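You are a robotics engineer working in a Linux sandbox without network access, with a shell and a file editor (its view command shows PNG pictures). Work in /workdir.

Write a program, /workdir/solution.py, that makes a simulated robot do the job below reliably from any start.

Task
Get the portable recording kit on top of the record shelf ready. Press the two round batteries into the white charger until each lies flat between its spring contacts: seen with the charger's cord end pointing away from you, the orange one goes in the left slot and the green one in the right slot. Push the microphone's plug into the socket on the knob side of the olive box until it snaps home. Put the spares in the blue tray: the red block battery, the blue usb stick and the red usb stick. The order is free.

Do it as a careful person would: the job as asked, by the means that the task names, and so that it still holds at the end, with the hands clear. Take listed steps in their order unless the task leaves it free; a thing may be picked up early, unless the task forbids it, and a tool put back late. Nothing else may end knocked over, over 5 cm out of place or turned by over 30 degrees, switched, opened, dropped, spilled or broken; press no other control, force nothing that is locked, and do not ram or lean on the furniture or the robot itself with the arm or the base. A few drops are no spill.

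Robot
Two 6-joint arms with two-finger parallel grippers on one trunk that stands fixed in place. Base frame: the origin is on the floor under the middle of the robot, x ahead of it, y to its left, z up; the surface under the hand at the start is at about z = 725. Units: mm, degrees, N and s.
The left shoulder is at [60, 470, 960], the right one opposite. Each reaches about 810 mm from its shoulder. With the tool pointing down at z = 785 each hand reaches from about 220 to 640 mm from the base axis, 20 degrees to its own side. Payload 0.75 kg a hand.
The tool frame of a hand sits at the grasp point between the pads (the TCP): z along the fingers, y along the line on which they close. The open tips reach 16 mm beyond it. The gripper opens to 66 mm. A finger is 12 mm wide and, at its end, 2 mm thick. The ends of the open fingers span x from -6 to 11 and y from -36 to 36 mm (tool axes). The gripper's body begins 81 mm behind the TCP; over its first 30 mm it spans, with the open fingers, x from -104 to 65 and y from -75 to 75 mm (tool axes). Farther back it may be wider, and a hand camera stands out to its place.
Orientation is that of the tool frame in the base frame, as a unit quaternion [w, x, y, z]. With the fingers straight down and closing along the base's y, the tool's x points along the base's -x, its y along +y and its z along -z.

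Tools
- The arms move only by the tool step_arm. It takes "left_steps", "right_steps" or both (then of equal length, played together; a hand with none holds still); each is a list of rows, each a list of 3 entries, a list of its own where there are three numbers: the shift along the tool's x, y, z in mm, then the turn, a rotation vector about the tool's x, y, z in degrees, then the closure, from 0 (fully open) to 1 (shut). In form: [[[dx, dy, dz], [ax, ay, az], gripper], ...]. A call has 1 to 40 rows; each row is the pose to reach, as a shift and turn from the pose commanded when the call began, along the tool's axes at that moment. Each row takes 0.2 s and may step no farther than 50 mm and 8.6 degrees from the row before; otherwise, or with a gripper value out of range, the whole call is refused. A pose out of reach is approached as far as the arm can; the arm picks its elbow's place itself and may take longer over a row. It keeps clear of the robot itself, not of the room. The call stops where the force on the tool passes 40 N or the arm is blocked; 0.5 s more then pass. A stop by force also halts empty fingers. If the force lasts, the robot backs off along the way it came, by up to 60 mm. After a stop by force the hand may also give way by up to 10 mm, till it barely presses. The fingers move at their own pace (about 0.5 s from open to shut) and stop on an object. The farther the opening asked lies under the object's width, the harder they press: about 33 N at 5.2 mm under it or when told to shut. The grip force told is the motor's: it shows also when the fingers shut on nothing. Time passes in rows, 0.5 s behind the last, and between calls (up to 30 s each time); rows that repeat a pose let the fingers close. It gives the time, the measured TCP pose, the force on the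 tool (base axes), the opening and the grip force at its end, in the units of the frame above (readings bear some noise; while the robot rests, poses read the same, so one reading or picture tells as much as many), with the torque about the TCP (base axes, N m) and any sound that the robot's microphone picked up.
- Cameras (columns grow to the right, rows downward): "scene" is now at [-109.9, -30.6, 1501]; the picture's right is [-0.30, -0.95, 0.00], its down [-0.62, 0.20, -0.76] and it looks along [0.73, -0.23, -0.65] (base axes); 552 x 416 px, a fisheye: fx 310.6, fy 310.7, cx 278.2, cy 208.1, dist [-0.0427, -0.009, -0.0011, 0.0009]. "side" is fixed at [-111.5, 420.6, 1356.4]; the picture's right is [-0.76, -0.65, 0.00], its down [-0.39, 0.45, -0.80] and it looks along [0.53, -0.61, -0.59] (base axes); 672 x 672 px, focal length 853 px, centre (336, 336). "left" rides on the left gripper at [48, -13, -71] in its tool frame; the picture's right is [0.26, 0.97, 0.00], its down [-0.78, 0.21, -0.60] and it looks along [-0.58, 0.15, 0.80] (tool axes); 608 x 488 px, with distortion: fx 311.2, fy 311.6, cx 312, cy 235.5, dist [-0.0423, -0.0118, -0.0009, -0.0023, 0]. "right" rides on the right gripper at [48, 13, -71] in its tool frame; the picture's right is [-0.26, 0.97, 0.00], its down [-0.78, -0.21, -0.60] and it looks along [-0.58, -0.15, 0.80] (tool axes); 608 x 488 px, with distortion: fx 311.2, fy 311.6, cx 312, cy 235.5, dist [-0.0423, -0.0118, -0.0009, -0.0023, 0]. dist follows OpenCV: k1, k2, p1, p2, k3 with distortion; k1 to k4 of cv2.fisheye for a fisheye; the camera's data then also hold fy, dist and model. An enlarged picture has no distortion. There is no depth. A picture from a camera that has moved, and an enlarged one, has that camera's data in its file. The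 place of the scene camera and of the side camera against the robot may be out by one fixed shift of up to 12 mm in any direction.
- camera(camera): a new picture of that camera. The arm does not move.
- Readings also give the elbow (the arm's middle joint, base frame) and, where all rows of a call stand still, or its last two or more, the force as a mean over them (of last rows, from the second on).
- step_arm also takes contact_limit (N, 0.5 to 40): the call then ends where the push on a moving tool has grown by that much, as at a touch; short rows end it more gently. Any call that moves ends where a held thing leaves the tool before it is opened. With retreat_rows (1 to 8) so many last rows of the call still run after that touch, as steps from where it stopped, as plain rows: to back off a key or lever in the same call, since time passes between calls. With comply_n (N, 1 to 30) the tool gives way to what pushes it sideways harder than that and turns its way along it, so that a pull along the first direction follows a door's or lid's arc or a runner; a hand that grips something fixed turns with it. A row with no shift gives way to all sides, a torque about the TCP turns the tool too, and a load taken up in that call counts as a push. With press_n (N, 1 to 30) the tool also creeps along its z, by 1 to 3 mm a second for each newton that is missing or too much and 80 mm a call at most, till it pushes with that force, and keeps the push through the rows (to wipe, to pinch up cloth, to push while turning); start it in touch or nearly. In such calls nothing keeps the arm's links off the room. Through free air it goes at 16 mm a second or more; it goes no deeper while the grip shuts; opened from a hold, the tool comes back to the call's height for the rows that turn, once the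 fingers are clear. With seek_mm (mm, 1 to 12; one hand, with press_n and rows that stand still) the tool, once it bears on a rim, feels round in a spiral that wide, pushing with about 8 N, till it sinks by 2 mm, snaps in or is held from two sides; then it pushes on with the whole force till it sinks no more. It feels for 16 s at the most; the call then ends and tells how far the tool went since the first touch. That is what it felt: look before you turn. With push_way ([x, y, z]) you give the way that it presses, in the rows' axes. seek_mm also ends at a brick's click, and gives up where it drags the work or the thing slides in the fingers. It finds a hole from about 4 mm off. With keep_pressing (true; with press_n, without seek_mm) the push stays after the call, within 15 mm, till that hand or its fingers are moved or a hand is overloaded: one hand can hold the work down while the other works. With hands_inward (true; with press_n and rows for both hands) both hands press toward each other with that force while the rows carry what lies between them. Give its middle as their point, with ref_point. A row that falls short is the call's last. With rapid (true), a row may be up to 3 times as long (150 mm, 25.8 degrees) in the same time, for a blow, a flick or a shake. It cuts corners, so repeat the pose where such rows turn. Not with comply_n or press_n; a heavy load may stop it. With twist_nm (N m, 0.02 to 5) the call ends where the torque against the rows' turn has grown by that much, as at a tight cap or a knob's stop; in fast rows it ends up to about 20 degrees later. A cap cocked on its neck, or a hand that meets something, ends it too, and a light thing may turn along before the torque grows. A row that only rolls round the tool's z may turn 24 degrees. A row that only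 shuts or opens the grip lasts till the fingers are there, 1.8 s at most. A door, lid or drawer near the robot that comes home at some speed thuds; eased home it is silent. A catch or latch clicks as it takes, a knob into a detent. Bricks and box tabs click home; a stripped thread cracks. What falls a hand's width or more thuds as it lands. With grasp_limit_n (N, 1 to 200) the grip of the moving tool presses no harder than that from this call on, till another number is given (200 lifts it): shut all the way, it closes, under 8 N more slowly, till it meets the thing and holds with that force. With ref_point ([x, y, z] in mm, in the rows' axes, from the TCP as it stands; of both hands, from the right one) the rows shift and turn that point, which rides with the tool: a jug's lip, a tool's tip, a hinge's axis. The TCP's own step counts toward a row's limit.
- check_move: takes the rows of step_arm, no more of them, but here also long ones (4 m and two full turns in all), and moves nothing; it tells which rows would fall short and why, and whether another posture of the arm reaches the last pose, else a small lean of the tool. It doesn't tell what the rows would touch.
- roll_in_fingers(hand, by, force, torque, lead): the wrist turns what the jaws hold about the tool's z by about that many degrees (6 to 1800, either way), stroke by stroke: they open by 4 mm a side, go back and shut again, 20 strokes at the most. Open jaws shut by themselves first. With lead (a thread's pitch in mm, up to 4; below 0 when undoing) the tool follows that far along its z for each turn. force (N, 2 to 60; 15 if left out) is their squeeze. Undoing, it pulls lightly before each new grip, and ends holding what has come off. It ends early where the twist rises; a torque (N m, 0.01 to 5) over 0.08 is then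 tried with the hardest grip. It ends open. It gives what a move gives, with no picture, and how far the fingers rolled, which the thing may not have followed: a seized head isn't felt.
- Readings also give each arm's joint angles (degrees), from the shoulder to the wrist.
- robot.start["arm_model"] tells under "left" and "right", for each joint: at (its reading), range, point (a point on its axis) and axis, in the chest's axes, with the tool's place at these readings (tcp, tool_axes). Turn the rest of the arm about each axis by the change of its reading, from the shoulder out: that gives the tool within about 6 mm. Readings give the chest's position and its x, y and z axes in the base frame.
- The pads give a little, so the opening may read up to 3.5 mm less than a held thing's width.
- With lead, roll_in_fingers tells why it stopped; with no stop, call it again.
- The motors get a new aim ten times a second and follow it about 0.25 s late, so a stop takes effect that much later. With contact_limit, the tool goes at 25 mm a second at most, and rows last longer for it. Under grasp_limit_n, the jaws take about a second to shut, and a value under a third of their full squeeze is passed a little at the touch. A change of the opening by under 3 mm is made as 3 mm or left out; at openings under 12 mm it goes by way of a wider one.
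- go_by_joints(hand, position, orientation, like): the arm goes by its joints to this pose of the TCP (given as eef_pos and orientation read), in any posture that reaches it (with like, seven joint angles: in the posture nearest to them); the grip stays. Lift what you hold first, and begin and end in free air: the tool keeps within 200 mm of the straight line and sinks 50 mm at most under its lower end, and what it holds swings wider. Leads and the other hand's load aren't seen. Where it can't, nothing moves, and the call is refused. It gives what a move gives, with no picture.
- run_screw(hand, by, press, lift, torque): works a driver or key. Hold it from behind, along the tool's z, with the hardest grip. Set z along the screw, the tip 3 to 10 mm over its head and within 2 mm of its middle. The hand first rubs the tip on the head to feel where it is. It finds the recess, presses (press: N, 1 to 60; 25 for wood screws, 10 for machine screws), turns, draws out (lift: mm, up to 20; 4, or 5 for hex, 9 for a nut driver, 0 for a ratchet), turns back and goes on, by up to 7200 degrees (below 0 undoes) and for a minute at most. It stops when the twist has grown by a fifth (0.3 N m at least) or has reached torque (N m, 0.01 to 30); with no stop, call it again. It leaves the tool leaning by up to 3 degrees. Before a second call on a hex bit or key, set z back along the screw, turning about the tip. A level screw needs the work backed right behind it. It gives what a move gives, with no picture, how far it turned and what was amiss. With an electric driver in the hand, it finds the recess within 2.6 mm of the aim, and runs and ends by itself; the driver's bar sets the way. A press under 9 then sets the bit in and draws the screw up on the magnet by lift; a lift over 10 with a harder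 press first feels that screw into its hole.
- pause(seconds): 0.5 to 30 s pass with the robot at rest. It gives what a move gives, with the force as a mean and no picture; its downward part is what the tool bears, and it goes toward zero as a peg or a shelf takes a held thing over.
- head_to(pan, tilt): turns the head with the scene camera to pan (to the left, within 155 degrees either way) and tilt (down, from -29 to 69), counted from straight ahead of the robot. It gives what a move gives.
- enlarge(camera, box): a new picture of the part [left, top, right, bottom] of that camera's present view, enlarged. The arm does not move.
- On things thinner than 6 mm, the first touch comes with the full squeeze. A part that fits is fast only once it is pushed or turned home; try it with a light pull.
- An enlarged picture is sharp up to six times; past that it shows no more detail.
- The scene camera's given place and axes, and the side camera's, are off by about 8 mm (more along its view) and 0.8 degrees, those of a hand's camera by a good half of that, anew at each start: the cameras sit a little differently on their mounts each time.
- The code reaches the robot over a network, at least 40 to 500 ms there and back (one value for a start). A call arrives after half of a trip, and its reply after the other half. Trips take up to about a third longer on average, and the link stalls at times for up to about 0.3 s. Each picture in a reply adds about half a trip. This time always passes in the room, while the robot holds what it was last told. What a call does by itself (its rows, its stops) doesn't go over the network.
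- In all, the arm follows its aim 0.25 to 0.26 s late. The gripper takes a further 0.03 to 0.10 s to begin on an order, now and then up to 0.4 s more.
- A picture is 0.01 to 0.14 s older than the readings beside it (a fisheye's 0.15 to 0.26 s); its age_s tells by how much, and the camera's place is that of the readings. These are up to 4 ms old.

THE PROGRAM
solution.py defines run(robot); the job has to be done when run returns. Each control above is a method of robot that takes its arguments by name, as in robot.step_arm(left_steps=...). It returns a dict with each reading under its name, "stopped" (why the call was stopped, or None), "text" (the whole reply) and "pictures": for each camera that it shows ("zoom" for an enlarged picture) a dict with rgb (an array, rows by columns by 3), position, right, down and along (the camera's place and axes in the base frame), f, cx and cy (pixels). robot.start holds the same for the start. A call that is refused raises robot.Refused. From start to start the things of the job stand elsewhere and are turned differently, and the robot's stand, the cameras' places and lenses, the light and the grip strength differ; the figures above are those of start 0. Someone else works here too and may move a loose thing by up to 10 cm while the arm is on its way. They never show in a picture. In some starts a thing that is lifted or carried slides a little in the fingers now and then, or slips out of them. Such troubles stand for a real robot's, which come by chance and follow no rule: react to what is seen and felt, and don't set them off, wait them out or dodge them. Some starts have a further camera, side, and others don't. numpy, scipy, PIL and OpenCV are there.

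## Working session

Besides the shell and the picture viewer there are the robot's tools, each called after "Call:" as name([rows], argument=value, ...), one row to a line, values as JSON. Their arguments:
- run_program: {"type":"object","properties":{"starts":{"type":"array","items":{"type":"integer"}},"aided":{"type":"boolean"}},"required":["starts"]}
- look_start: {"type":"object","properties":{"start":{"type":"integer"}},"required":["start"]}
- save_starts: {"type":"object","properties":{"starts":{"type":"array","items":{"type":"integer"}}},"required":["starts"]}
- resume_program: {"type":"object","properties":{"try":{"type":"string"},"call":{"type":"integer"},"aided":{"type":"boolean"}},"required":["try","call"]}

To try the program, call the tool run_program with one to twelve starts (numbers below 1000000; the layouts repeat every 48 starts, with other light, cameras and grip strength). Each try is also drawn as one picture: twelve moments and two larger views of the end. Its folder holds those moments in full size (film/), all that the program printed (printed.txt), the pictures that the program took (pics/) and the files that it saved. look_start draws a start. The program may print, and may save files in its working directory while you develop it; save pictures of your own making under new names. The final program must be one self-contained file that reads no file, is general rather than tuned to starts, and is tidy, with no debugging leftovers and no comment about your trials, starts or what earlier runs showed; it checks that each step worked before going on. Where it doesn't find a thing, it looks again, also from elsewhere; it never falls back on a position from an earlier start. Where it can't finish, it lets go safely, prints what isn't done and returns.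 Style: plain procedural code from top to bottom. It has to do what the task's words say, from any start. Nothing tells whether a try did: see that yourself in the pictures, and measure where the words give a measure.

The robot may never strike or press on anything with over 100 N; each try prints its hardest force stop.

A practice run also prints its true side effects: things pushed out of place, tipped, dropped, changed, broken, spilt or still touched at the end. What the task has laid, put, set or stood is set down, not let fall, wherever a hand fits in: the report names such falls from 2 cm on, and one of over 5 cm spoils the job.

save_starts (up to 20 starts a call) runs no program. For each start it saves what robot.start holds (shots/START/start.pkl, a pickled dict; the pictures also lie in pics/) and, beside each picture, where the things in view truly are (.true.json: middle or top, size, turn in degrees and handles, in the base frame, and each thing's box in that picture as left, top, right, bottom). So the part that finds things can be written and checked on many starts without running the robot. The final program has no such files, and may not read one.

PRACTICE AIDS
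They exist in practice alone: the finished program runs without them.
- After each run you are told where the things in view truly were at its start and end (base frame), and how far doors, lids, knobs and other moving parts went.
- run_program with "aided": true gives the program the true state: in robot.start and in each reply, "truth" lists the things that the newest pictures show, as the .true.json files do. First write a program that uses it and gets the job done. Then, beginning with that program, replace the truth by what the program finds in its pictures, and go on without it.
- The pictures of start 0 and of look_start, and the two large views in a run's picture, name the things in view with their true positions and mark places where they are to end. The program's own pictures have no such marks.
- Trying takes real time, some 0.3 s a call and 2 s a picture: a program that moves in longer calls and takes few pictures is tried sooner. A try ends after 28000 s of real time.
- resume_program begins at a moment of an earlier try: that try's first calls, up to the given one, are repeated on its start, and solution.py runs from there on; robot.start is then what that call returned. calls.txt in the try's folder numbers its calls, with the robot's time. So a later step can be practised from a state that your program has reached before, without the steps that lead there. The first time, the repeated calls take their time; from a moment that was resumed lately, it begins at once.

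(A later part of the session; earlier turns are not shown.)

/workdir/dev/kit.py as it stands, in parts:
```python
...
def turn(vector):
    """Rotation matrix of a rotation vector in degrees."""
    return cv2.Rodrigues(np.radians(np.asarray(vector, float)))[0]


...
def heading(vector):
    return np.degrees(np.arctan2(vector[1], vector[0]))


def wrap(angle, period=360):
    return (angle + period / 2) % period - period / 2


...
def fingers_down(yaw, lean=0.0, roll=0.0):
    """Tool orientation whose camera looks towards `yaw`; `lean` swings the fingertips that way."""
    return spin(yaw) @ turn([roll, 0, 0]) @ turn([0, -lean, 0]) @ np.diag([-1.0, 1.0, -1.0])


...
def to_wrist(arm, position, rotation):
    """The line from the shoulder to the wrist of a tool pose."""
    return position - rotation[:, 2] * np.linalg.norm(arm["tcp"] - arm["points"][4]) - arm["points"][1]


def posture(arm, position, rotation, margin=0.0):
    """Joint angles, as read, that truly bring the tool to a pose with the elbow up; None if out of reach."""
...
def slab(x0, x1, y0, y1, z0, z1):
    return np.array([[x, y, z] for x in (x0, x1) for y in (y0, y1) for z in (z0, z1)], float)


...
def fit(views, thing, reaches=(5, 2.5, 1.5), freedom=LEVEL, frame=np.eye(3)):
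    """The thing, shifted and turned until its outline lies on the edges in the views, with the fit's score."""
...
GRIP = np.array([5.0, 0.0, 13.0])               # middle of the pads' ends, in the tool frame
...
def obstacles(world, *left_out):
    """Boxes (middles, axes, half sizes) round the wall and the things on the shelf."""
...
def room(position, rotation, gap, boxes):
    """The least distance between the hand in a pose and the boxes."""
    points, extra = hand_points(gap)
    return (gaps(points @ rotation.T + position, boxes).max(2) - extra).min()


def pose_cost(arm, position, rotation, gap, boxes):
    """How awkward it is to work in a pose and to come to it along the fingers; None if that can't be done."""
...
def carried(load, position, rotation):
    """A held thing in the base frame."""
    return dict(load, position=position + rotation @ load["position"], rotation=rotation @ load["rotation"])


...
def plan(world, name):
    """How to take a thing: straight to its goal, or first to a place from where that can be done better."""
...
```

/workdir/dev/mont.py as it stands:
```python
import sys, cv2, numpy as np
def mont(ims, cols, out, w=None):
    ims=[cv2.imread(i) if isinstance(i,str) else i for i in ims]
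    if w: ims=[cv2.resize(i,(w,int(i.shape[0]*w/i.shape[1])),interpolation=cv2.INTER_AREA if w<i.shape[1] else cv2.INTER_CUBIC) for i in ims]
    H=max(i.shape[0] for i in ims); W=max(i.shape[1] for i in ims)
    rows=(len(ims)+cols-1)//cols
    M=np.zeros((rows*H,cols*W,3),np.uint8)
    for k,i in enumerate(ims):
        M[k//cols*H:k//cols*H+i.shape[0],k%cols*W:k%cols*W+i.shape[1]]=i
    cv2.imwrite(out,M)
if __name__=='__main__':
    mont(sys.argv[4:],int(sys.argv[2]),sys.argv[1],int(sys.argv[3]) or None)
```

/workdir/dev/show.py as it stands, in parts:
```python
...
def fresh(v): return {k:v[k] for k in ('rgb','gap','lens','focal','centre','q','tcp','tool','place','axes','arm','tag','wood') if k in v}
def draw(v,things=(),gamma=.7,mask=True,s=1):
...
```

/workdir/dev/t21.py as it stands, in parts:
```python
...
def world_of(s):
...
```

View /workdir/runs/037_start9/film.png

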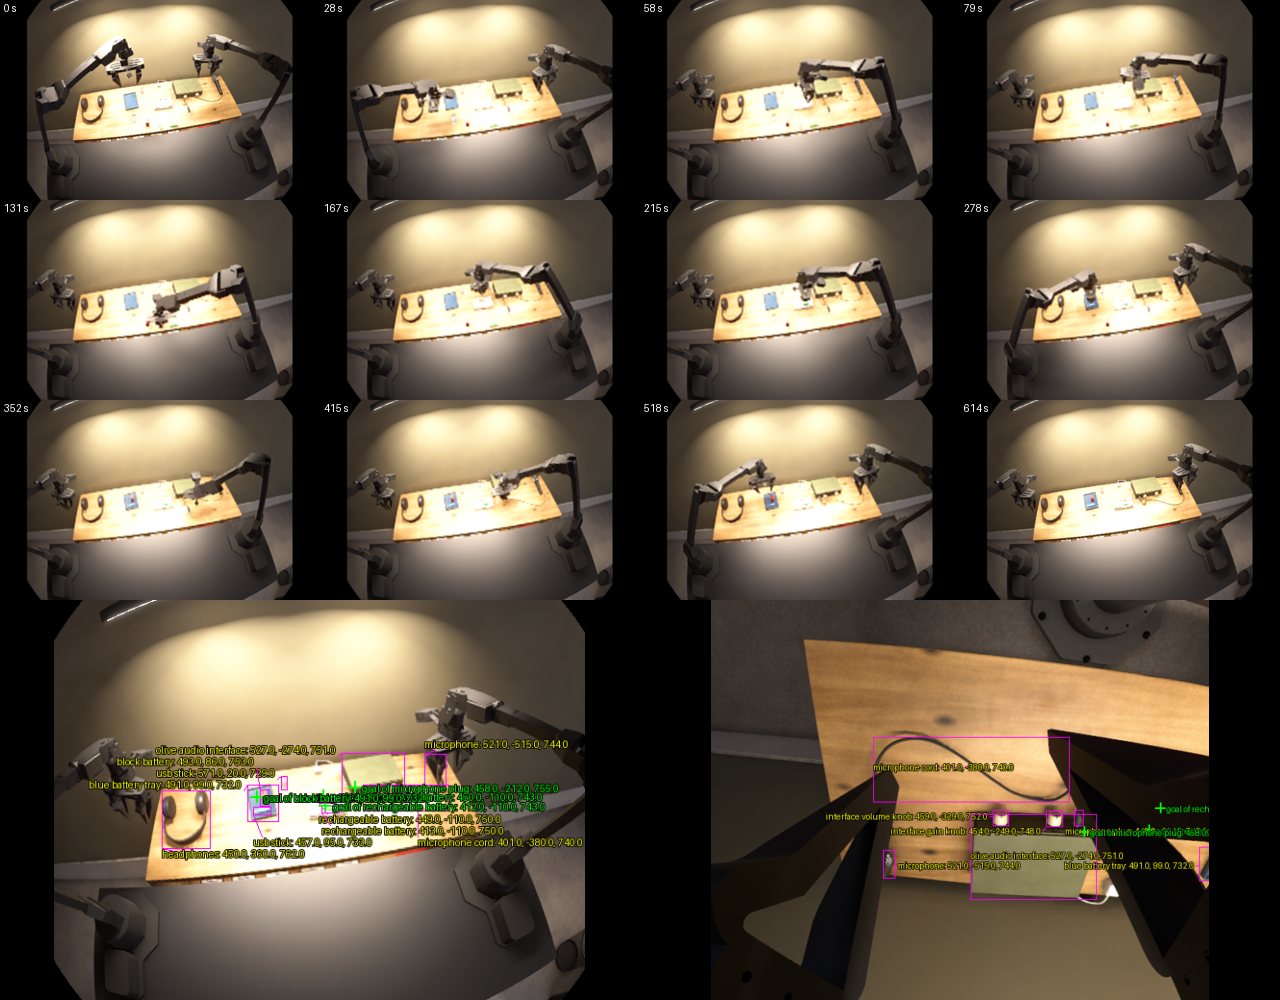

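```bash
cd /workdir && cat > dev/t29.py <<'EOF'
from show import *
import time
for path in sys.argv[1:]:
    w=pickle.load(open(path,'rb'))
    t=w['things']['red usb stick'];print(path,t['position'],heading(t['rotation'][:,0]),'wall',w['wall'][0][0]-100,[ (n[:5],x['position'][:2].round(),round(heading(x['rotation'][:,0]))) for n,x in w['things'].items() if n in('tray','charger','block battery')])
    boxes=obstacles(w,t['name'])
    h=wrap(heading(t['rotation'][:,0]),180)
    for arm in w['arms']:
      for skew in (0,10,20,30,40):
        out=[]
        for lean in (25,30,35,40,45,50):
            R=fingers_down(h-skew*arm['side'],lean);p=t['position']-R@GRIP;p[2]=t['position'][2]-2.5-(slab(-0.5,9.5,0,0,16,16)@R[2]).min()
            q=posture(arm,p,R);c=pose_cost(arm,p,R,36,boxes)
            out.append('%3.0f %s r%3.0f c%s'%(np.linalg.norm(to_wrist(arm,p,R)),'--' if q is None else q[[1,2,4]].round(),room(p,R,36,boxes),None if c is None else round(c)))
        print(arm['name'],skew,' | '.join(out))
    t0=time.time();p=plan(w,'red usb stick');print('plan',p and (p['cost'],p['arm']['name'],p['relay']),time.time()-t0)
EOF
python3 dev/t29.py runs/037_start9/snap110.pkl runs/037_start9/snap225.pkl runs/037_start5/snap111.pkl runs/037_start5/snap365.pkl
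```

```text
runs/037_start9/snap110.pkl [574.72  21.41 728.13] 0.22584316553484737 wall 643.9999389648438 [('block', array([306.,   9.]), 173), ('tray', array([494., 100.]), 7), ('charg', array([ 434., -102.]), -90)]
left 0 622 -- r  4 cNone | 611 -- r 10 cNone | 602 -- r 10 cNone | 593 -- r  9 cNone | 586 -- r  3 cNone | 579 -- r  1 cNone
left 10 613 -- r  0 cNone | 600 -- r  8 cNone | 588 -- r  7 cNone | 577 [68. 46. 40.] r  7 c19 | 568 [66. 52. 36.] r  3 c29 | 560 [66. 56. 34.] r -2 cNone
left 20 605 -- r -2 cNone | 591 -- r  8 cNone | 577 [67. 46. 38.] r  6 c14 | 565 [64. 53. 31.] r  5 c12 | 554 [63. 59. 25.] r  3 c26 | 544 [62. 63. 23.] r -6 cNone
left 30 600 -- r -2 cNone | 585 [68. 41. 42.] r  8 cNone | 570 [65. 50. 32.] r  6 c8 | 557 [62. 57. 24.] r  4 c14 | 545 [61. 63. 16.] r  3 c28 | 535 -- r -3 cNone
left 40 599 -- r  1 cNone | 582 [67. 43. 41.] r 11 c15 | 567 [64. 52. 30.] r 11 c7 | 554 [62. 59. 20.] r  9 c13 | 541 -- r  3 cNone | 531 -- r  2 cNone
right 0 653 -- r  4 cNone | 643 -- r 10 cNone | 633 -- r 10 cNone | 625 -- r  9 cNone | 618 -- r  3 cNone | 612 -- r  1 cNone
right 10 643 -- r  0 cNone | 630 -- r 13 cNone | 619 -- r 12 cNone | 608 -- r 10 cNone | 599 -- r  6 cNone | 592 -- r  5 cNone
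right 20 635 -- r -2 cNone | 621 -- r 11 cNone | 608 -- r 14 cNone | 595 -- r  8 cNone | 585 -- r  5 cNone | 575 -- r -3 cNone
right 30 630 -- r -1 cNone | 614 -- r 10 cNone | 600 -- r 14 cNone | 587 -- r  9 cNone | 575 [68. 48. 25.] r  5 c24 | 564 [67. 54. 18.] r  2 c42
right 40 627 -- r  1 cNone | 611 -- r 11 cNone | 596 -- r 14 cNone | 582 -- r  9 cNone | 570 [67. 51. 19.] r  5 c22 | 559 -- r -1 cNone
plan (np.float64(39.20370157908286), 'left', None) 0.835521936416626
runs/037_start9/snap225.pkl [574.72  21.41 728.13] 0.22584316553484737 wall 643.9999389648438 [('block', array([496.,  87.]), 7), ('tray', array([494., 100.]), 6), ('charg', array([ 434., -102.]), -90)]
left 0 622 -- r  4 cNone | 611 -- r  8 cNone | 602 -- r  2 cNone | 593 -- r -4 cNone | 586 -- r-11 cNone | 579 -- r-13 cNone
left 10 613 -- r  0 cNone | 600 -- r  6 cNone | 588 -- r  2 cNone | 577 [68. 46. 40.] r -4 cNone | 568 [66. 52. 36.] r-11 cNone | 560 [66. 56. 34.] r-12 cNone
left 20 605 -- r -2 cNone | 591 -- r -5 cNone | 577 [67. 46. 38.] r -8 cNone | 565 [64. 53. 31.] r -8 cNone | 554 [63. 59. 25.] r -9 cNone | 544 [62. 63. 23.] r-12 cNone
left 30 600 -- r -2 cNone | 585 [68. 41. 42.] r -9 cNone | 570 [65. 50. 32.] r -9 cNone | 557 [62. 57. 24.] r-12 cNone | 545 [61. 63. 16.] r-11 cNone | 535 -- r-12 cNone
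left 40 599 -- r -2 cNone | 582 [67. 43. 41.] r -7 cNone | 567 [64. 52. 30.] r -9 cNone | 554 [62. 59. 20.] r-11 cNone | 541 -- r-13 cNone | 531 -- r-13 cNone
right 0 653 -- r  4 cNone | 643 -- r  8 cNone | 633 -- r  2 cNone | 625 -- r -4 cNone | 618 -- r-11 cNone | 612 -- r-13 cNone
right 10 643 -- r  0 cNone | 630 -- r  8 cNone | 619 -- r  2 cNone | 608 -- r -4 cNone | 599 -- r -5 cNone | 592 -- r -9 cNone
right 20 635 -- r -2 cNone | 621 -- r  8 cNone | 608 -- r  3 cNone | 595 -- r  3 cNone | 585 -- r  3 cNone | 575 -- r -3 cNone
right 30 630 -- r -1 cNone | 614 -- r 10 cNone | 600 -- r 14 cNone | 587 -- r  9 cNone | 575 [68. 48. 25.] r  5 c24 | 564 [67. 54. 18.] r  2 c42
right 40 627 -- r  1 cNone | 611 -- r 11 cNone | 596 -- r 14 cNone | 582 -- r  9 cNone | 570 [67. 51. 19.] r  5 c22 | 559 -- r -1 cNone
plan None 0.2045271396636963
runs/037_start5/snap111.pkl [578.06  20.4  730.02] -179.04321609076504 wall 647.9260289228325 [('block', array([335.,  33.]), 168), ('tray', array([507., 124.]), 177), ('charg', array([ 435., -101.]), -89)]
left 0 626 -- r  4 cNone | 615 -- r 17 cNone | 606 -- r 17 cNone | 597 -- r 17 cNone | 590 -- r 13 cNone | 584 -- r 13 cNone
left 10 616 -- r  1 cNone | 603 -- r 14 cNone | 592 -- r 15 cNone | 581 [69. 44. 42.] r 11 cNone | 572 [67. 50. 38.] r  8 c20 | 564 [67. 54. 36.] r  8 c23
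left 20 609 -- r -1 cNone | 594 -- r 11 cNone | 581 [68. 44. 40.] r 14 c17 | 568 [65. 52. 33.] r 11 c13 | 557 [64. 57. 27.] r  3 c26 | 548 [63. 62. 25.] r -2 cNone
left 30 604 -- r -1 cNone | 588 -- r 10 cNone | 574 [65. 49. 34.] r 12 c11 | 560 [63. 56. 25.] r 11 c11 | 548 [62. 62. 18.] r  3 c28 | 538 [61. 66. 14.] r -5 cNone
left 40 602 -- r  1 cNone | 586 [68. 41. 43.] r 11 cNone | 571 [65. 51. 32.] r 12 c9 | 557 [62. 58. 22.] r  9 c12 | 544 -- r  3 cNone | 534 -- r -5 cNone
right 0 654 -- r  4 cNone | 643 -- r 17 cNone | 633 -- r 17 cNone | 625 -- r 17 cNone | 617 -- r 13 cNone | 611 -- r 13 cNone
right 10 644 -- r  0 cNone | 631 -- r 13 cNone | 619 -- r 14 cNone | 608 -- r 12 cNone | 599 -- r 10 cNone | 591 -- r  8 cNone
right 20 636 -- r -1 cNone | 622 -- r 11 cNone | 608 -- r 15 cNone | 596 -- r  9 cNone | 585 -- r  6 cNone | 575 -- r -0 cNone
right 30 631 -- r -1 cNone | 615 -- r 10 cNone | 601 -- r 17 cNone | 587 -- r 11 cNone | 575 [68. 48. 25.] r  7 cNone | 565 [67. 53. 19.] r -1 c72
right 40 629 -- r  1 cNone | 613 -- r 11 cNone | 598 -- r 14 cNone | 584 -- r 10 cNone | 571 [67. 50. 20.] r  6 c22 | 560 -- r  2 cNone
plan (np.float64(42.62645876971567), 'left', None) 0.6330668926239014
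runs/037_start5/snap365.pkl [578.06  20.4  730.02] -179.04321609076504 wall 647.9260289228325 [('block', array([528., 131.]), -91), ('tray', array([509., 121.]), 177), ('charg', array([ 435., -101.]), -89)]
left 0 626 -- r  4 cNone | 615 -- r 15 cNone | 606 -- r 15 cNone | 597 -- r 14 cNone | 590 -- r 13 cNone | 584 -- r 10 cNone
left 10 616 -- r  1 cNone | 603 -- r  8 cNone | 592 -- r  4 cNone | 581 [69. 44. 42.] r  3 cNone | 572 [67. 50. 38.] r  3 c27 | 564 [67. 54. 36.] r  3 c31
left 20 609 -- r -1 cNone | 594 -- r  8 cNone | 581 [68. 44. 40.] r  2 c34 | 568 [65. 52. 33.] r -4 cNone | 557 [64. 57. 27.] r -8 cNone | 548 [63. 62. 25.] r -9 cNone
left 30 604 -- r -1 cNone | 588 -- r  8 cNone | 574 [65. 49. 34.] r  4 c16 | 560 [63. 56. 25.] r -0 c49 | 548 [62. 62. 18.] r -5 cNone | 538 [61. 66. 14.] r -9 cNone
left 40 602 -- r  1 cNone | 586 [68. 41. 43.] r  7 cNone | 571 [65. 51. 32.] r  5 c12 | 557 [62. 58. 22.] r  3 c22 | 544 -- r  1 cNone | 534 -- r -6 cNone
right 0 654 -- r  4 cNone | 643 -- r 15 cNone | 633 -- r 15 cNone | 625 -- r 14 cNone | 617 -- r 13 cNone | 611 -- r 10 cNone
right 10 644 -- r  0 cNone | 631 -- r 13 cNone | 619 -- r 14 cNone | 608 -- r 12 cNone | 599 -- r 10 cNone | 591 -- r  8 cNone
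right 20 636 -- r -1 cNone | 622 -- r 11 cNone | 608 -- r 15 cNone | 596 -- r  9 cNone | 585 -- r  6 cNone | 575 -- r -0 cNone
right 30 631 -- r -1 cNone | 615 -- r 10 cNone | 601 -- r 17 cNone | 587 -- r 11 cNone | 575 [68. 48. 25.] r  7 cNone | 565 [67. 53. 19.] r -1 c72
right 40 629 -- r  1 cNone | 613 -- r 11 cNone | 598 -- r 14 cNone | 584 -- r 10 cNone | 571 [67. 50. 20.] r  6 c22 | 560 -- r  2 cNone
plan None 101.87661957740784
```

```bash
cd /workdir && cat > dev/t30.py <<'EOF'
from t21 import *
for s in range(36):
    w=world_of(s);T=w['things']
    print(s,' '.join('%s(%d,%d;%d)'%(n[:3]+n[-5:-3],t['position'][0],t['position'][1],wrap(heading(t['rotation'][:,0]),360)) for n,t in T.items()))
EOF
python3 dev/t30.py
```

```text
0 oratt(301,-62;154) grett(361,-87;101) blust(351,140;-180) redst(571,70;-180) blott(293,178;-24) trat(451,119;-109) chaar(430,-50;-90) box(520,-230;-90) plup(358,-200;-180)
1 oratt(294,-70;-148) grett(314,-167;-94) blust(351,140;-180) redst(571,70;-180) blott(338,101;97) trat(482,204;107) chaar(430,-50;-90) box(520,-230;-90) plup(358,-200;-180)
2 oratt(314,-147;136) grett(395,58;19) blust(351,140;-180) redst(571,70;-180) blott(296,74;158) trat(524,202;23) chaar(430,-50;-90) box(520,-230;-90) plup(358,-200;-180)
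3 oratt(275,-75;92) grett(372,61;29) blust(351,140;-180) redst(571,70;-180) blott(294,121;-39) trat(504,199;36) chaar(430,-50;-90) box(520,-230;-90) plup(358,-200;-180)
4 oratt(347,-101;9) grett(374,49;41) blust(351,140;-180) redst(571,70;-180) blott(427,57;-21) trat(486,194;95) chaar(430,-50;-90) box(520,-230;-90) plup(358,-200;-180)
5 oratt(290,-16;-9) grett(343,-133;93) blust(351,90;-180) redst(571,20;-180) blott(328,33;-12) trat(501,123;177) chaar(430,-100;-90) box(520,-280;-90) plup(358,-250;-180)
6 oratt(285,9;108) grett(336,44;-68) blust(351,190;-180) redst(571,120;-180) blott(383,234;164) trat(521,251;31) chaar(430,0;-90) box(520,-180;-90) plup(358,-150;-180)
7 oratt(272,12;-166) grett(280,-41;-177) blust(351,140;-180) redst(571,70;-180) blott(360,-28;-14) trat(494,191;13) chaar(430,-50;-90) box(520,-230;-90) plup(358,-200;-180)
8 oratt(262,-183;102) grett(348,-192;92) blust(351,90;-180) redst(571,20;-180) blott(357,150;78) trat(497,164;-75) chaar(430,-100;-90) box(520,-280;-90) plup(358,-250;-180)
9 oratt(269,-140;-87) grett(283,-62;3) blust(351,90;-180) redst(571,20;-180) blott(303,8;173) trat(491,99;-174) chaar(430,-100;-90) box(520,-280;-90) plup(358,-250;-180)
10 oratt(353,-114;-23) grett(395,-60;19) blust(401,140;-180) redst(621,70;-180) blott(401,65;177) trat(541,188;-4) chaar(480,-50;-90) box(570,-230;-90) plup(408,-200;-180)
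11 oratt(279,-12;-150) grett(301,-107;67) blust(351,140;-180) redst(571,70;-180) blott(351,84;26) trat(469,183;-76) chaar(430,-50;-90) box(520,-230;-90) plup(358,-200;-180)
12 oratt(268,79;88) grett(303,-144;47) blust(351,90;-180) redst(571,20;-180) blott(342,-83;149) trat(468,89;-81) chaar(430,-100;-90) box(520,-280;-90) plup(358,-250;-180)
13 oratt(285,-66;-110) grett(324,-112;-96) blust(351,140;-180) redst(571,70;-180) blott(278,102;-79) trat(527,143;-176) chaar(430,-50;-90) box(520,-230;-90) plup(358,-200;-180)
14 oratt(327,-138;160) grett(391,25;157) blust(401,140;-180) redst(621,70;-180) blott(348,172;-67) trat(569,169;-153) chaar(480,-50;-90) box(570,-230;-90) plup(408,-200;-180)
15 oratt(276,16;-50) grett(330,-55;-47) blust(351,190;-180) redst(571,120;-180) blott(276,159;43) trat(430,281;14) chaar(430,0;-90) box(520,-180;-90) plup(358,-150;-180)
16 oratt(309,-196;0) grett(369,33;-12) blust(351,90;-180) redst(571,20;-180) blott(281,-1;-4) trat(485,103;-171) chaar(430,-100;-90) box(520,-280;-90) plup(358,-250;-180)
17 oratt(301,-79;8) grett(301,-139;-134) blust(351,140;-180) redst(571,70;-180) blott(325,217;20) trat(476,104;-79) chaar(430,-50;-90) box(520,-230;-90) plup(358,-200;-180)
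18 oratt(269,-21;-37) grett(342,-93;179) blust(351,140;-180) redst(571,70;-180) blott(312,176;-36) trat(466,168;40) chaar(430,-50;-90) box(520,-230;-90) plup(358,-200;-180)
19 oratt(286,123;-121) grett(316,-42;119) blust(351,140;-180) redst(571,70;-180) blott(298,186;-22) trat(446,221;8) chaar(430,-50;-90) box(520,-230;-90) plup(358,-200;-180)
20 oratt(282,-110;-132) grett(349,7;117) blust(351,140;-180) redst(571,70;-180) blott(412,56;158) trat(490,164;146) chaar(430,-50;-90) box(520,-230;-90) plup(358,-200;-180)
21 oratt(283,93;-122) grett(284,-106;-50) blust(351,90;-180) redst(571,20;-180) blott(301,18;158) trat(483,66;-79) chaar(430,-100;-90) box(520,-280;-90) plup(358,-250;-180)
22 oratt(286,-18;138) grett(294,51;162) blust(351,140;-180) redst(571,70;-180) blott(342,-26;117) trat(523,181;-177) chaar(430,-50;-90) box(520,-230;-90) plup(358,-200;-180)
23 oratt(327,-133;49) grett(417,-157;5) blust(351,140;-180) redst(571,70;-180) blott(355,186;61) trat(524,175;-68) chaar(430,-50;-90) box(520,-230;-90) plup(358,-200;-180)
24 oratt(371,-131;91) grett(443,-150;-68) blust(401,140;-180) redst(621,70;-180) blott(335,132;-88) trat(547,213;-131) chaar(480,-50;-90) box(570,-230;-90) plup(408,-200;-180)
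25 oratt(273,-34;117) grett(333,12;-94) blust(351,90;-180) redst(571,20;-180) blott(370,31;-87) trat(440,40;90) chaar(430,-100;-90) box(520,-280;-90) plup(358,-250;-180)
26 oratt(312,126;-104) grett(338,-21;178) blust(401,190;-180) redst(621,120;-180) blott(378,148;30) trat(506,224;-94) chaar(480,0;-90) box(570,-180;-90) plup(408,-150;-180)
27 oratt(274,-85;91) grett(293,32;-131) blust(351,140;-180) redst(571,70;-180) blott(279,152;101) trat(527,187;-173) chaar(430,-50;-90) box(520,-230;-90) plup(358,-200;-180)
28 oratt(267,15;-114) grett(355,-61;-108) blust(351,90;-180) redst(571,20;-180) blott(323,143;-158) trat(498,119;177) chaar(430,-100;-90) box(520,-280;-90) plup(358,-250;-180)
29 oratt(307,114;-109) grett(358,2;-96) blust(351,190;-180) redst(571,120;-180) blott(365,148;-19) trat(440,140;90) chaar(430,0;-90) box(520,-180;-90) plup(358,-150;-180)
30 oratt(314,-24;-39) grett(353,-94;133) blust(351,140;-180) redst(571,70;-180) blott(273,147;113) trat(477,96;-92) chaar(430,-50;-90) box(520,-230;-90) plup(358,-200;-180)
31 oratt(269,-29;-168) grett(371,54;-86) blust(351,140;-180) redst(571,70;-180) blott(307,49;117) trat(520,171;163) chaar(430,-50;-90) box(520,-230;-90) plup(358,-200;-180)
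32 oratt(270,6;61) grett(287,-191;-164) blust(351,90;-180) redst(571,20;-180) blott(321,-84;-79) trat(491,157;66) chaar(430,-100;-90) box(520,-280;-90) plup(358,-250;-180)
33 oratt(350,-116;0) grett(357,7;116) blust(351,140;-180) redst(571,70;-180) blott(272,91;80) trat(465,191;150) chaar(430,-50;-90) box(520,-230;-90) plup(358,-200;-180)
34 oratt(366,34;-2) grett(367,105;117) blust(401,190;-180) redst(621,120;-180) blott(326,191;-13) trat(487,270;13) chaar(480,0;-90) box(570,-180;-90) plup(408,-150;-180)
35 oratt(289,175;119) grett(332,-48;-149) blust(351,190;-180) redst(571,120;-180) blott(348,18;-168) trat(502,224;-42) chaar(430,0;-90) box(520,-180;-90) plup(358,-150;-180)
```

```bash
cd /workdir && cat dev/t27.py; echo ----; cat dev/t24.py; echo ---; grep -n -A45 'BRING plug' runs/037_start14/printed.txt | cut -c1-220 | sed -n 1,60p
```

```text
from show import *
ims=[]
for run,ns in (('037_start5',(198,233,270)),('037_start14',(226,245,267))):
    V=[v for v in pickle.load(open(f'runs/{run}/views.pkl','rb')) if v['n'] in ns]
    ims.append(np.hstack([cv2.resize(draw(fresh(v),[carried(v['load'],v['tcp'],v['tool'])]),(608,488)) for v in V]))
cv2.imwrite('/tmp/m.png',np.vstack(ims))
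----
from show import *
V=[fresh(v) for v in pickle.load(open('runs/028_start0/views.pkl','rb'))[-4:]]
w=pickle.load(open('runs/028_start0/snap226.pkl','rb'))
box=w['things']['box'];load=w['arms'][1]['load']
R=box['rotation']@spin(90);p=box['position']+box['rotation']@SOCKET
def sk(rh,rn,th): return dict(name='socket',size=np.array([3,13,13.]),position=p,rotation=R,parts=[('darker',rod(0,0,rh)),('lighter',rod(0,th,rn,6))])
res=[]
for rh in (2.5,2.7,2.9,3.1):
  for rn in (5.4,5.7,6,6.3):
    for th in (1.5,2,2.5,3):
        a=fit([V[1]],sk(rh,rn,th),(6,4,2.5,1.5,1,.6),(5,5,.01,.01,.01,.01),R);b=fit([V[3]],a,(2.5,1.5,1,.6),(5,5,5,.01,.01,.01),R)
        E=np.r_[edges_near(V[1],a,.8),edges_near(V[3],b,.8)]
        res.append((np.abs(E[:,6]).mean(),rh,rn,th,*a['position'],*b['position']))
res=np.array(sorted(res));print(res[:6])
a=fit([V[1]],sk(*res[0,1:4]),(6,4,2.5,1.5,1,.6),(5,5,.01,.01,.01,.01),R);b=fit([V[3]],a,(2.5,1.5,1,.6),(5,5,5,.01,.01,.01),R)
plug=carried(load,V[0]['tcp'],V[0]['tool'])
plug['parts']=[("grey", rod(-18, 18, 5.9)), ("grey", rod(18, 43, 3))]
for vs in ([V[0]],[V[1]],V[:2],[V[3]],[V[0],V[1],V[3]]):
    t=fit(vs,plug,(4,2.5,1.5,1,.6),(3,.5,2,1,6,1),V[0]['tool']);print((t['position']-plug['position'])@R,turn_of(R.T@t['rotation']),t['score'])
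ims=[draw(V[0],[t,a],s=2)[200:1000-200+200,300:1000],draw(V[1],[t,a],s=2),draw(V[3],[t,b],s=2)]
cv2.imwrite('/tmp/m.png',np.hstack([im[:776] if k==0 else im[:776,:1000] for k,im in enumerate(ims)]))
cv2.imwrite('/tmp/m2.png',np.hstack([cue_image(v,'grey')*127+128 for v in (V[1],V[3])]+[cue_image(V[0],'grey')[:486]*127+128]))
---
45:182 t 369.4 BRING plug r c3 y-179 l15 g26 
46-   188 see box True 0.75 0.19 [ 569.83 -233.24  750.8 ] [-0.17 -3.24 -0.2   0.33]
47-   210 see box True 0.59 0.16 [ 633.35 -227.92  750.8 ] [-1.65 -0.92 -0.2   0.16]
48:210 t 433.3 BRING plug r c3 y-179 l15 g26 
49-   213 see plug True 0.69 0.37 [ 410.29 -199.96  730.8 ] [ 2.29  0.04 -0.2   0.88]
50-   221 plug_in
51-   226 load 0.57 [-3.1   0.03 14.38] moved [-2.58  0.03 -0.44] [-0.06 -0.22 -0.27] err [0.62 0.72 0.83 0.53] gap 10.6
52-   226 socket [ 568.16 -161.2   747.3 ] [([571.0, -162.0, 747.0], -88.0, 90)]
53-   240 push [ 568.01 -159.9   745.07] [([549.0, -161.0, 745.0], -89.0, 99), ([571.0, -162.0, 747.0], -88.0, 90)]
54-   # 241 step_arm stopped in row 4 (right hand): the force on the tool passed its limit at 40 N (the readings are from after the stop); the commanded pose is now the measured one None
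55-   242 pushed [ 570.66 -158.67  746.92] [([552.0, -159.0, 747.0], -89.0, 99), ([572.0, -160.0, 747.0], -90.0, 90)]
56-   245 load 0.66 [-3.68  0.16 14.42] moved [-0.58  0.12  0.03] [-0.15 -6.17 -0.94] err [1.43 0.11 0.94 2.1 ] gap 10.6
57-   245 socket [ 569.96 -159.03  747.3 ] [([572.0, -160.0, 747.0], -90.0, 90)]
58-   262 push [ 572.31 -156.21  745.73] [([553.0, -157.0, 746.0], -89.0, 93), ([573.0, -160.0, 747.0], -90.0, 90)]
59-   # 263 step_arm stopped in row 3 (right hand): the force on the tool passed its limit at 40 N (the readings are from after the stop); the commanded pose is now the measured one None
60-   264 pushed [ 572.18 -155.57  746.31] [([553.0, -156.0, 746.0], -89.0, 93), ([572.0, -160.0, 747.0], -90.0, 90)]
61-   267 load 0.61 [-2.28  0.16 14.84] moved [1.4  0.   0.43] [ 0.   -2.61  0.12] err [ 0.21  0.38 -0.27  1.26] gap 10.6
62-   267 socket [ 570.17 -159.37  747.3 ] [([572.0, -160.0, 747.0], -90.0, 90)]
63-   284 push [ 571.19 -157.88  747.85] [([553.0, -158.0, 748.0], -88.0, 91), ([573.0, -160.0, 747.0], -90.0, 90)]
64-   # 285 step_arm stopped in row 3 (right hand): the force on the tool passed its limit at 40 N (the readings are from after the stop); the commanded pose is now the measured one None
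65-   286 pushed [ 571.12 -156.84  747.92] [([553.0, -157.0, 748.0], -89.0, 91), ([572.0, -160.0, 747.0], -90.0, 90)]
66-   289 load 0.61 [-1.68  0.15 14.88] moved [ 0.6  -0.01  0.03] [ 0.02 -1.13  0.24] err [-0.33 -0.54 -0.45  1.08] gap 10.6
67-   289 socket [ 570.13 -159.56  747.3 ] [([572.0, -160.0, 747.0], -90.0, 90)]
68-   304 push [ 569.59 -159.45  744.94] [([552.0, -160.0, 746.0], -89.0, 92), ([573.0, -160.0, 747.0], -90.0, 90)]
69-   # 305 step_arm stopped in row 3 (right hand): the force on the tool passed its limit at 40 N (the readings are from after the stop); the commanded pose is now the measured one snap
70-   306 pushed [ 570.48 -160.31  745.92] [([553.0, -160.0, 747.0], -90.0, 91), ([572.0, -160.0, 747.0], -90.0, 90)]
71-   316 see box True 0.81 0.15 [ 573.32 -226.84  750.8 ] [-0.68 -2.84 -0.2   0.48]
72-   316 plug sits 0.36 [ 2.33 -1.13 -0.68  0.16] True
73-   # 319 step_arm stopped in row 5 (right hand): the force on the tool passed its limit at 40 N (the readings are from after the stop); the commanded pose is now the measured one None
74-the arm was stopped: stopped in row 5 (right hand): the force on the tool passed its limit at 40 N (the readings are from after the stop); the commanded pose is now the measured one
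75-The recording kit is ready.
76-t 607.9
77-calls 322 real 954
```

```bash
cd /workdir && cat > dev/t31.py <<'EOF'
from show import *
ims=[]
for run,ns in (('037_start5',(197,198)),('037_start14',(225,226))):
    V=[v for v in pickle.load(open(f'runs/{run}/views.pkl','rb')) if v['n'] in ns]
    print([(v['n'],v['rgb'].shape,[ (t['centre'],t['tilt']) for t in v['truth'] if t['name']=='microphone plug']) for v in V])
    ims.append(np.hstack([cv2.resize(draw(fresh(v),[carried(v['load'],v['tcp'],v['tool'])],gamma=.55),(760,610)) for v in V]))
cv2.imwrite('/tmp/m.png',np.vstack(ims))
EOF
python3 dev/t31.py
```

```text
[(197, (488, 608, 3), [([460.0, -212.0, 748.0], 90)]), (198, (486, 608, 3), [([460.0, -212.0, 748.0], 90)])]
[(225, (488, 608, 3), [([509.0, -165.0, 746.0], 100)]), (226, (486, 608, 3), [([509.0, -165.0, 746.0], 100)])]
```

View /tmp/m.png

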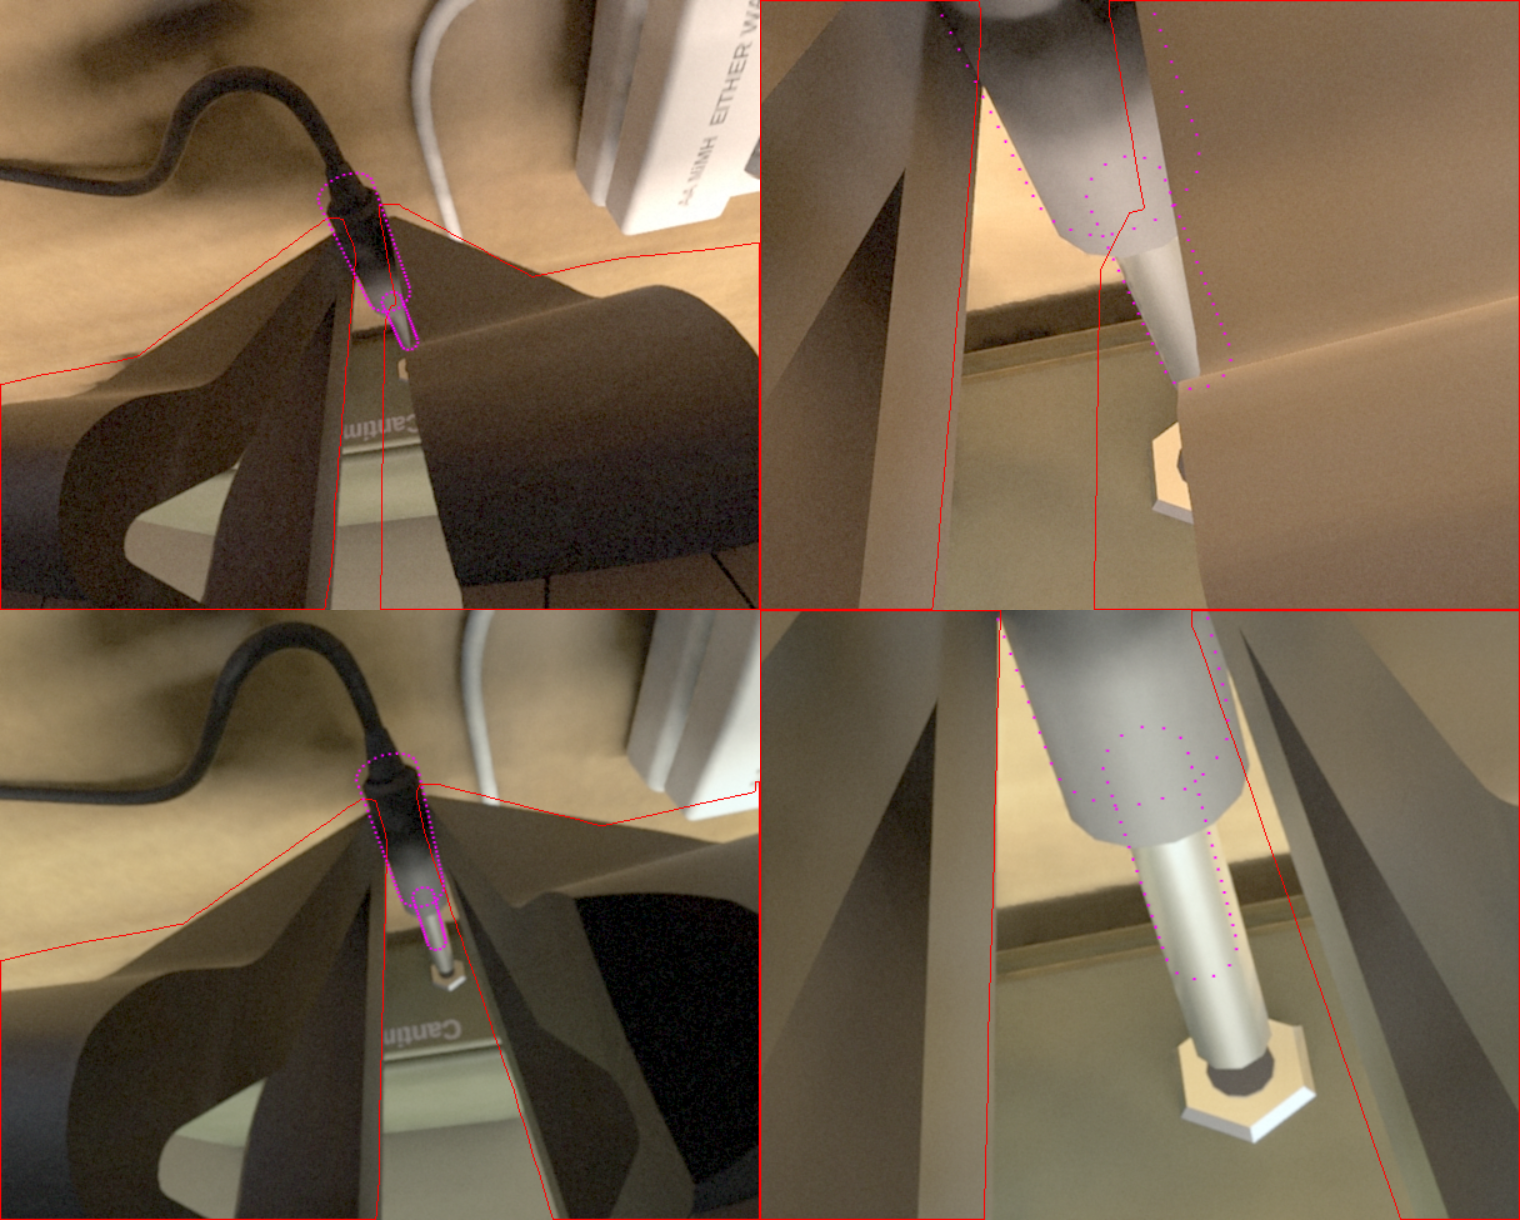

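```bash
cd /workdir && cat > dev/t32.py <<'EOF'
from show import *
def pitched(thing,position,rotation,pitch):
    pivot=position+rotation@GRIP;R=turn(rotation[:,1]*pitch)
    return dict(thing,position=pivot+R@(thing['position']-pivot),rotation=R@thing['rotation'])
for run in ('037_start5','037_start14','037_start9'):
    V=pickle.load(open(f'runs/{run}/views.pkl','rb'))
    for a,b in zip(V,V[1:]):
        if b['rgb'].shape[0]==488 or not b['load']: continue
        T=[t for t in b['truth'] if t['name']=='microphone plug'][0]
        views=[fresh(a),fresh(b)];p,R=a['tcp'],a['tool'];load=b['load']
        print(run,b['n'],'mount',b['arm']['mount'][0],'true',T['centre'],T['tilt'],T['yaw'])
        for pitch in (0,-10,10):
          for fy in (.3,1):
            t=fit(views,pitched(carried(load,p,R),p,R,pitch),(4,2.5,1.5,1),(3,fy,2,1,8,1),R)
            print('   ',pitch,fy,'score %.2f'%t['score'],t['position']-T['centre'],'tilt %.1f'%(90+np.degrees(np.arcsin(t['rotation'][2,0]))),'yaw %.1f'%heading(t['rotation'][:,0]))
EOF
python3 dev/t32.py
```

```text
037_start5 198 mount [ 45.02  16.79 -66.7 ] true [460.0, -212.0, 748.0] 90 -88.0
    0 0.3 score 0.29 [ 6.27 -0.67  0.04] tilt 88.2 yaw 1.9
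    0 1 score 0.41 [ 7.03 -0.21  0.56] tilt 90.8 yaw 1.9
    -10 0.3 score 0.14 [ 5.1  -0.73  0.44] tilt 98.2 yaw 1.8
    -10 1 score 0.39 [ 6.04 -0.03  0.3 ] tilt 97.3 yaw 1.9
    10 0.3 score 0.32 [ 6.87 -0.71  0.47] tilt 80.5 yaw 1.8
    10 1 score 0.41 [ 7.57 -0.79  0.61] tilt 79.2 yaw 1.8
037_start5 233 mount [ 45.02  16.79 -66.7 ] true [461.0, -209.0, 751.0] 90 -89.0
    0 0.3 score 0.35 [ 7.57 -0.34  0.64] tilt 89.2 yaw 1.9
    0 1 score 0.44 [ 7.85 -0.03  0.9 ] tilt 90.8 yaw 1.8
    -10 0.3 score 0.30 [ 6.5  -0.34  0.49] tilt 96.6 yaw 1.9
    -10 1 score 0.43 [6.65 0.26 0.76] tilt 97.6 yaw 1.9
    10 0.3 score 0.40 [ 8.84 -0.37  1.23] tilt 81.0 yaw 1.8
    10 1 score 0.41 [ 8.85 -0.54  1.07] tilt 80.4 yaw 1.8
037_start5 270 mount [ 45.02  16.79 -66.7 ] true [457.0, -208.0, 750.0] 90 -89.0
    0 0.3 score 0.41 [ 8.41 -0.96  0.08] tilt 89.9 yaw 1.8
    0 1 score 0.44 [ 8.17 -0.66  0.1 ] tilt 91.6 yaw 1.8
    -10 0.3 score 0.35 [ 7.24 -0.98 -0.5 ] tilt 96.9 yaw 1.8
    -10 1 score 0.44 [ 7.55 -0.46 -0.3 ] tilt 97.3 yaw 1.8
    10 0.3 score 0.48 [ 9.63 -0.97  0.98] tilt 82.5 yaw 1.7
    10 1 score 0.49 [ 9.75 -0.97  0.93] tilt 82.5 yaw 1.7
037_start5 307 mount [ 45.02  16.79 -66.7 ] true [458.0, -213.0, 748.0] 90 -88.0
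    0 0.3 score 0.43 [7.69 0.31 0.81] tilt 89.7 yaw 2.2
    0 1 score 0.47 [7.43 0.47 0.87] tilt 90.8 yaw 2.2
    -10 0.3 score 0.38 [6.16 0.3  0.43] tilt 96.3 yaw 2.3
    -10 1 score 0.44 [6.31 0.71 0.78] tilt 96.7 yaw 2.2
    10 0.3 score 0.42 [8.17 0.27 0.97] tilt 81.6 yaw 2.1
    10 1 score 0.41 [8.34 0.11 0.8 ] tilt 81.5 yaw 2.1
037_start5 343 mount [ 45.02  16.79 -66.7 ] true [460.0, -209.0, 750.0] 90 -89.0
    0 0.3 score 0.42 [6.83 0.1  0.73] tilt 90.8 yaw 1.8
    0 1 score 0.47 [7.03 0.33 0.94] tilt 91.6 yaw 1.8
    -10 0.3 score 0.39 [6.35 0.12 0.53] tilt 96.0 yaw 1.8
    -10 1 score 0.46 [5.96 0.57 0.68] tilt 97.8 yaw 1.8
    10 0.3 score 0.41 [7.71 0.06 1.24] tilt 82.5 yaw 1.7
    10 1 score 0.40 [ 7.34 -0.15  0.85] tilt 82.4 yaw 1.7
037_start14 226 mount [ 39.02   6.66 -62.99] true [509.0, -165.0, 746.0] 100 -88.0
    0 0.3 score 0.62 [1.   1.01 0.43] tilt 91.7 yaw 2.3
    0 1 score 0.67 [0.75 1.31 0.37] tilt 93.5 yaw 2.1
    -10 0.3 score 0.65 [-0.49  1.03  0.34] tilt 97.6 yaw 2.9
    -10 1 score 0.68 [-1.08  1.53  0.48] tilt 100.1 yaw 2.7
    10 0.3 score 0.46 [ 0.29  0.89 -0.58] tilt 85.3 yaw 1.7
    10 1 score 0.43 [ 0.2   0.77 -0.75] tilt 85.1 yaw 1.8
037_start14 245 mount [ 39.02   6.66 -62.99] true [511.0, -159.0, 755.0] 100 -89.0
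    0 0.3 score 0.71 [1.26 0.56 0.38] tilt 98.3 yaw 2.5
    0 1 score 0.71 [1.24 0.87 0.83] tilt 97.9 yaw 2.2
    -10 0.3 score 0.68 [-0.07  0.52  0.87] tilt 98.9 yaw 2.7
    -10 1 score 0.69 [-0.12  0.9   1.18] tilt 98.6 yaw 2.3
    10 0.3 score 0.62 [2.38 0.48 0.25] tilt 90.8 yaw 1.9
    10 1 score 0.63 [2.42 0.52 0.21] tilt 91.0 yaw 1.9
037_start14 267 mount [ 39.02   6.66 -62.99] true [512.0, -157.0, 755.0] 94 -89.0
    0 0.3 score 0.60 [ 0.11  0.53 -0.43] tilt 93.9 yaw 2.1
    0 1 score 0.60 [ 0.26  0.44 -0.43] tilt 93.8 yaw 2.2
    -10 0.3 score 0.56 [1.24 0.56 1.31] tilt 94.5 yaw 2.3
    -10 1 score 0.55 [1.25 0.54 1.3 ] tilt 94.5 yaw 2.3
    10 0.3 score 0.54 [ 1.97  0.52 -0.53] tilt 86.5 yaw 2.0
    10 1 score 0.56 [ 2.03  0.29 -0.62] tilt 86.4 yaw 2.3
037_start14 289 mount [ 39.02   6.66 -62.99] true [512.0, -156.0, 755.0] 92 -89.0
    0 0.3 score 0.62 [-0.08 -0.41 -0.51] tilt 91.8 yaw 1.9
    0 1 score 0.61 [-0.26 -0.54 -0.54] tilt 92.1 yaw 2.1
    -10 0.3 score 0.52 [-1.14 -0.39 -0.04] tilt 97.8 yaw 2.3
    -10 1 score 0.52 [-1.29 -0.35 -0.13] tilt 98.1 yaw 2.2
    10 0.3 score 0.55 [ 1.49 -0.42 -0.7 ] tilt 85.9 yaw 1.9
    10 1 score 0.56 [ 1.31 -0.74 -0.84] tilt 86.2 yaw 2.2
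037_start9 198 mount [ 54.17  12.3  -76.52] true [460.0, -211.0, 750.0] 92 -88.0
    0 0.3 score 0.66 [ 2.74  1.65 -0.84] tilt 92.3 yaw 1.2
    0 1 score 0.67 [ 2.73  1.33 -0.8 ] tilt 92.2 yaw 1.5
    -10 0.3 score 0.52 [ 1.39  1.69 -1.11] tilt 99.7 yaw 1.6
    -10 1 score 0.53 [ 1.34  1.83 -1.21] tilt 101.5 yaw 1.6
    10 0.3 score 0.69 [ 3.53  1.67 -0.94] tilt 91.6 yaw 1.2
    10 1 score 0.64 [ 3.72  1.13 -0.77] tilt 89.1 yaw 1.4
```

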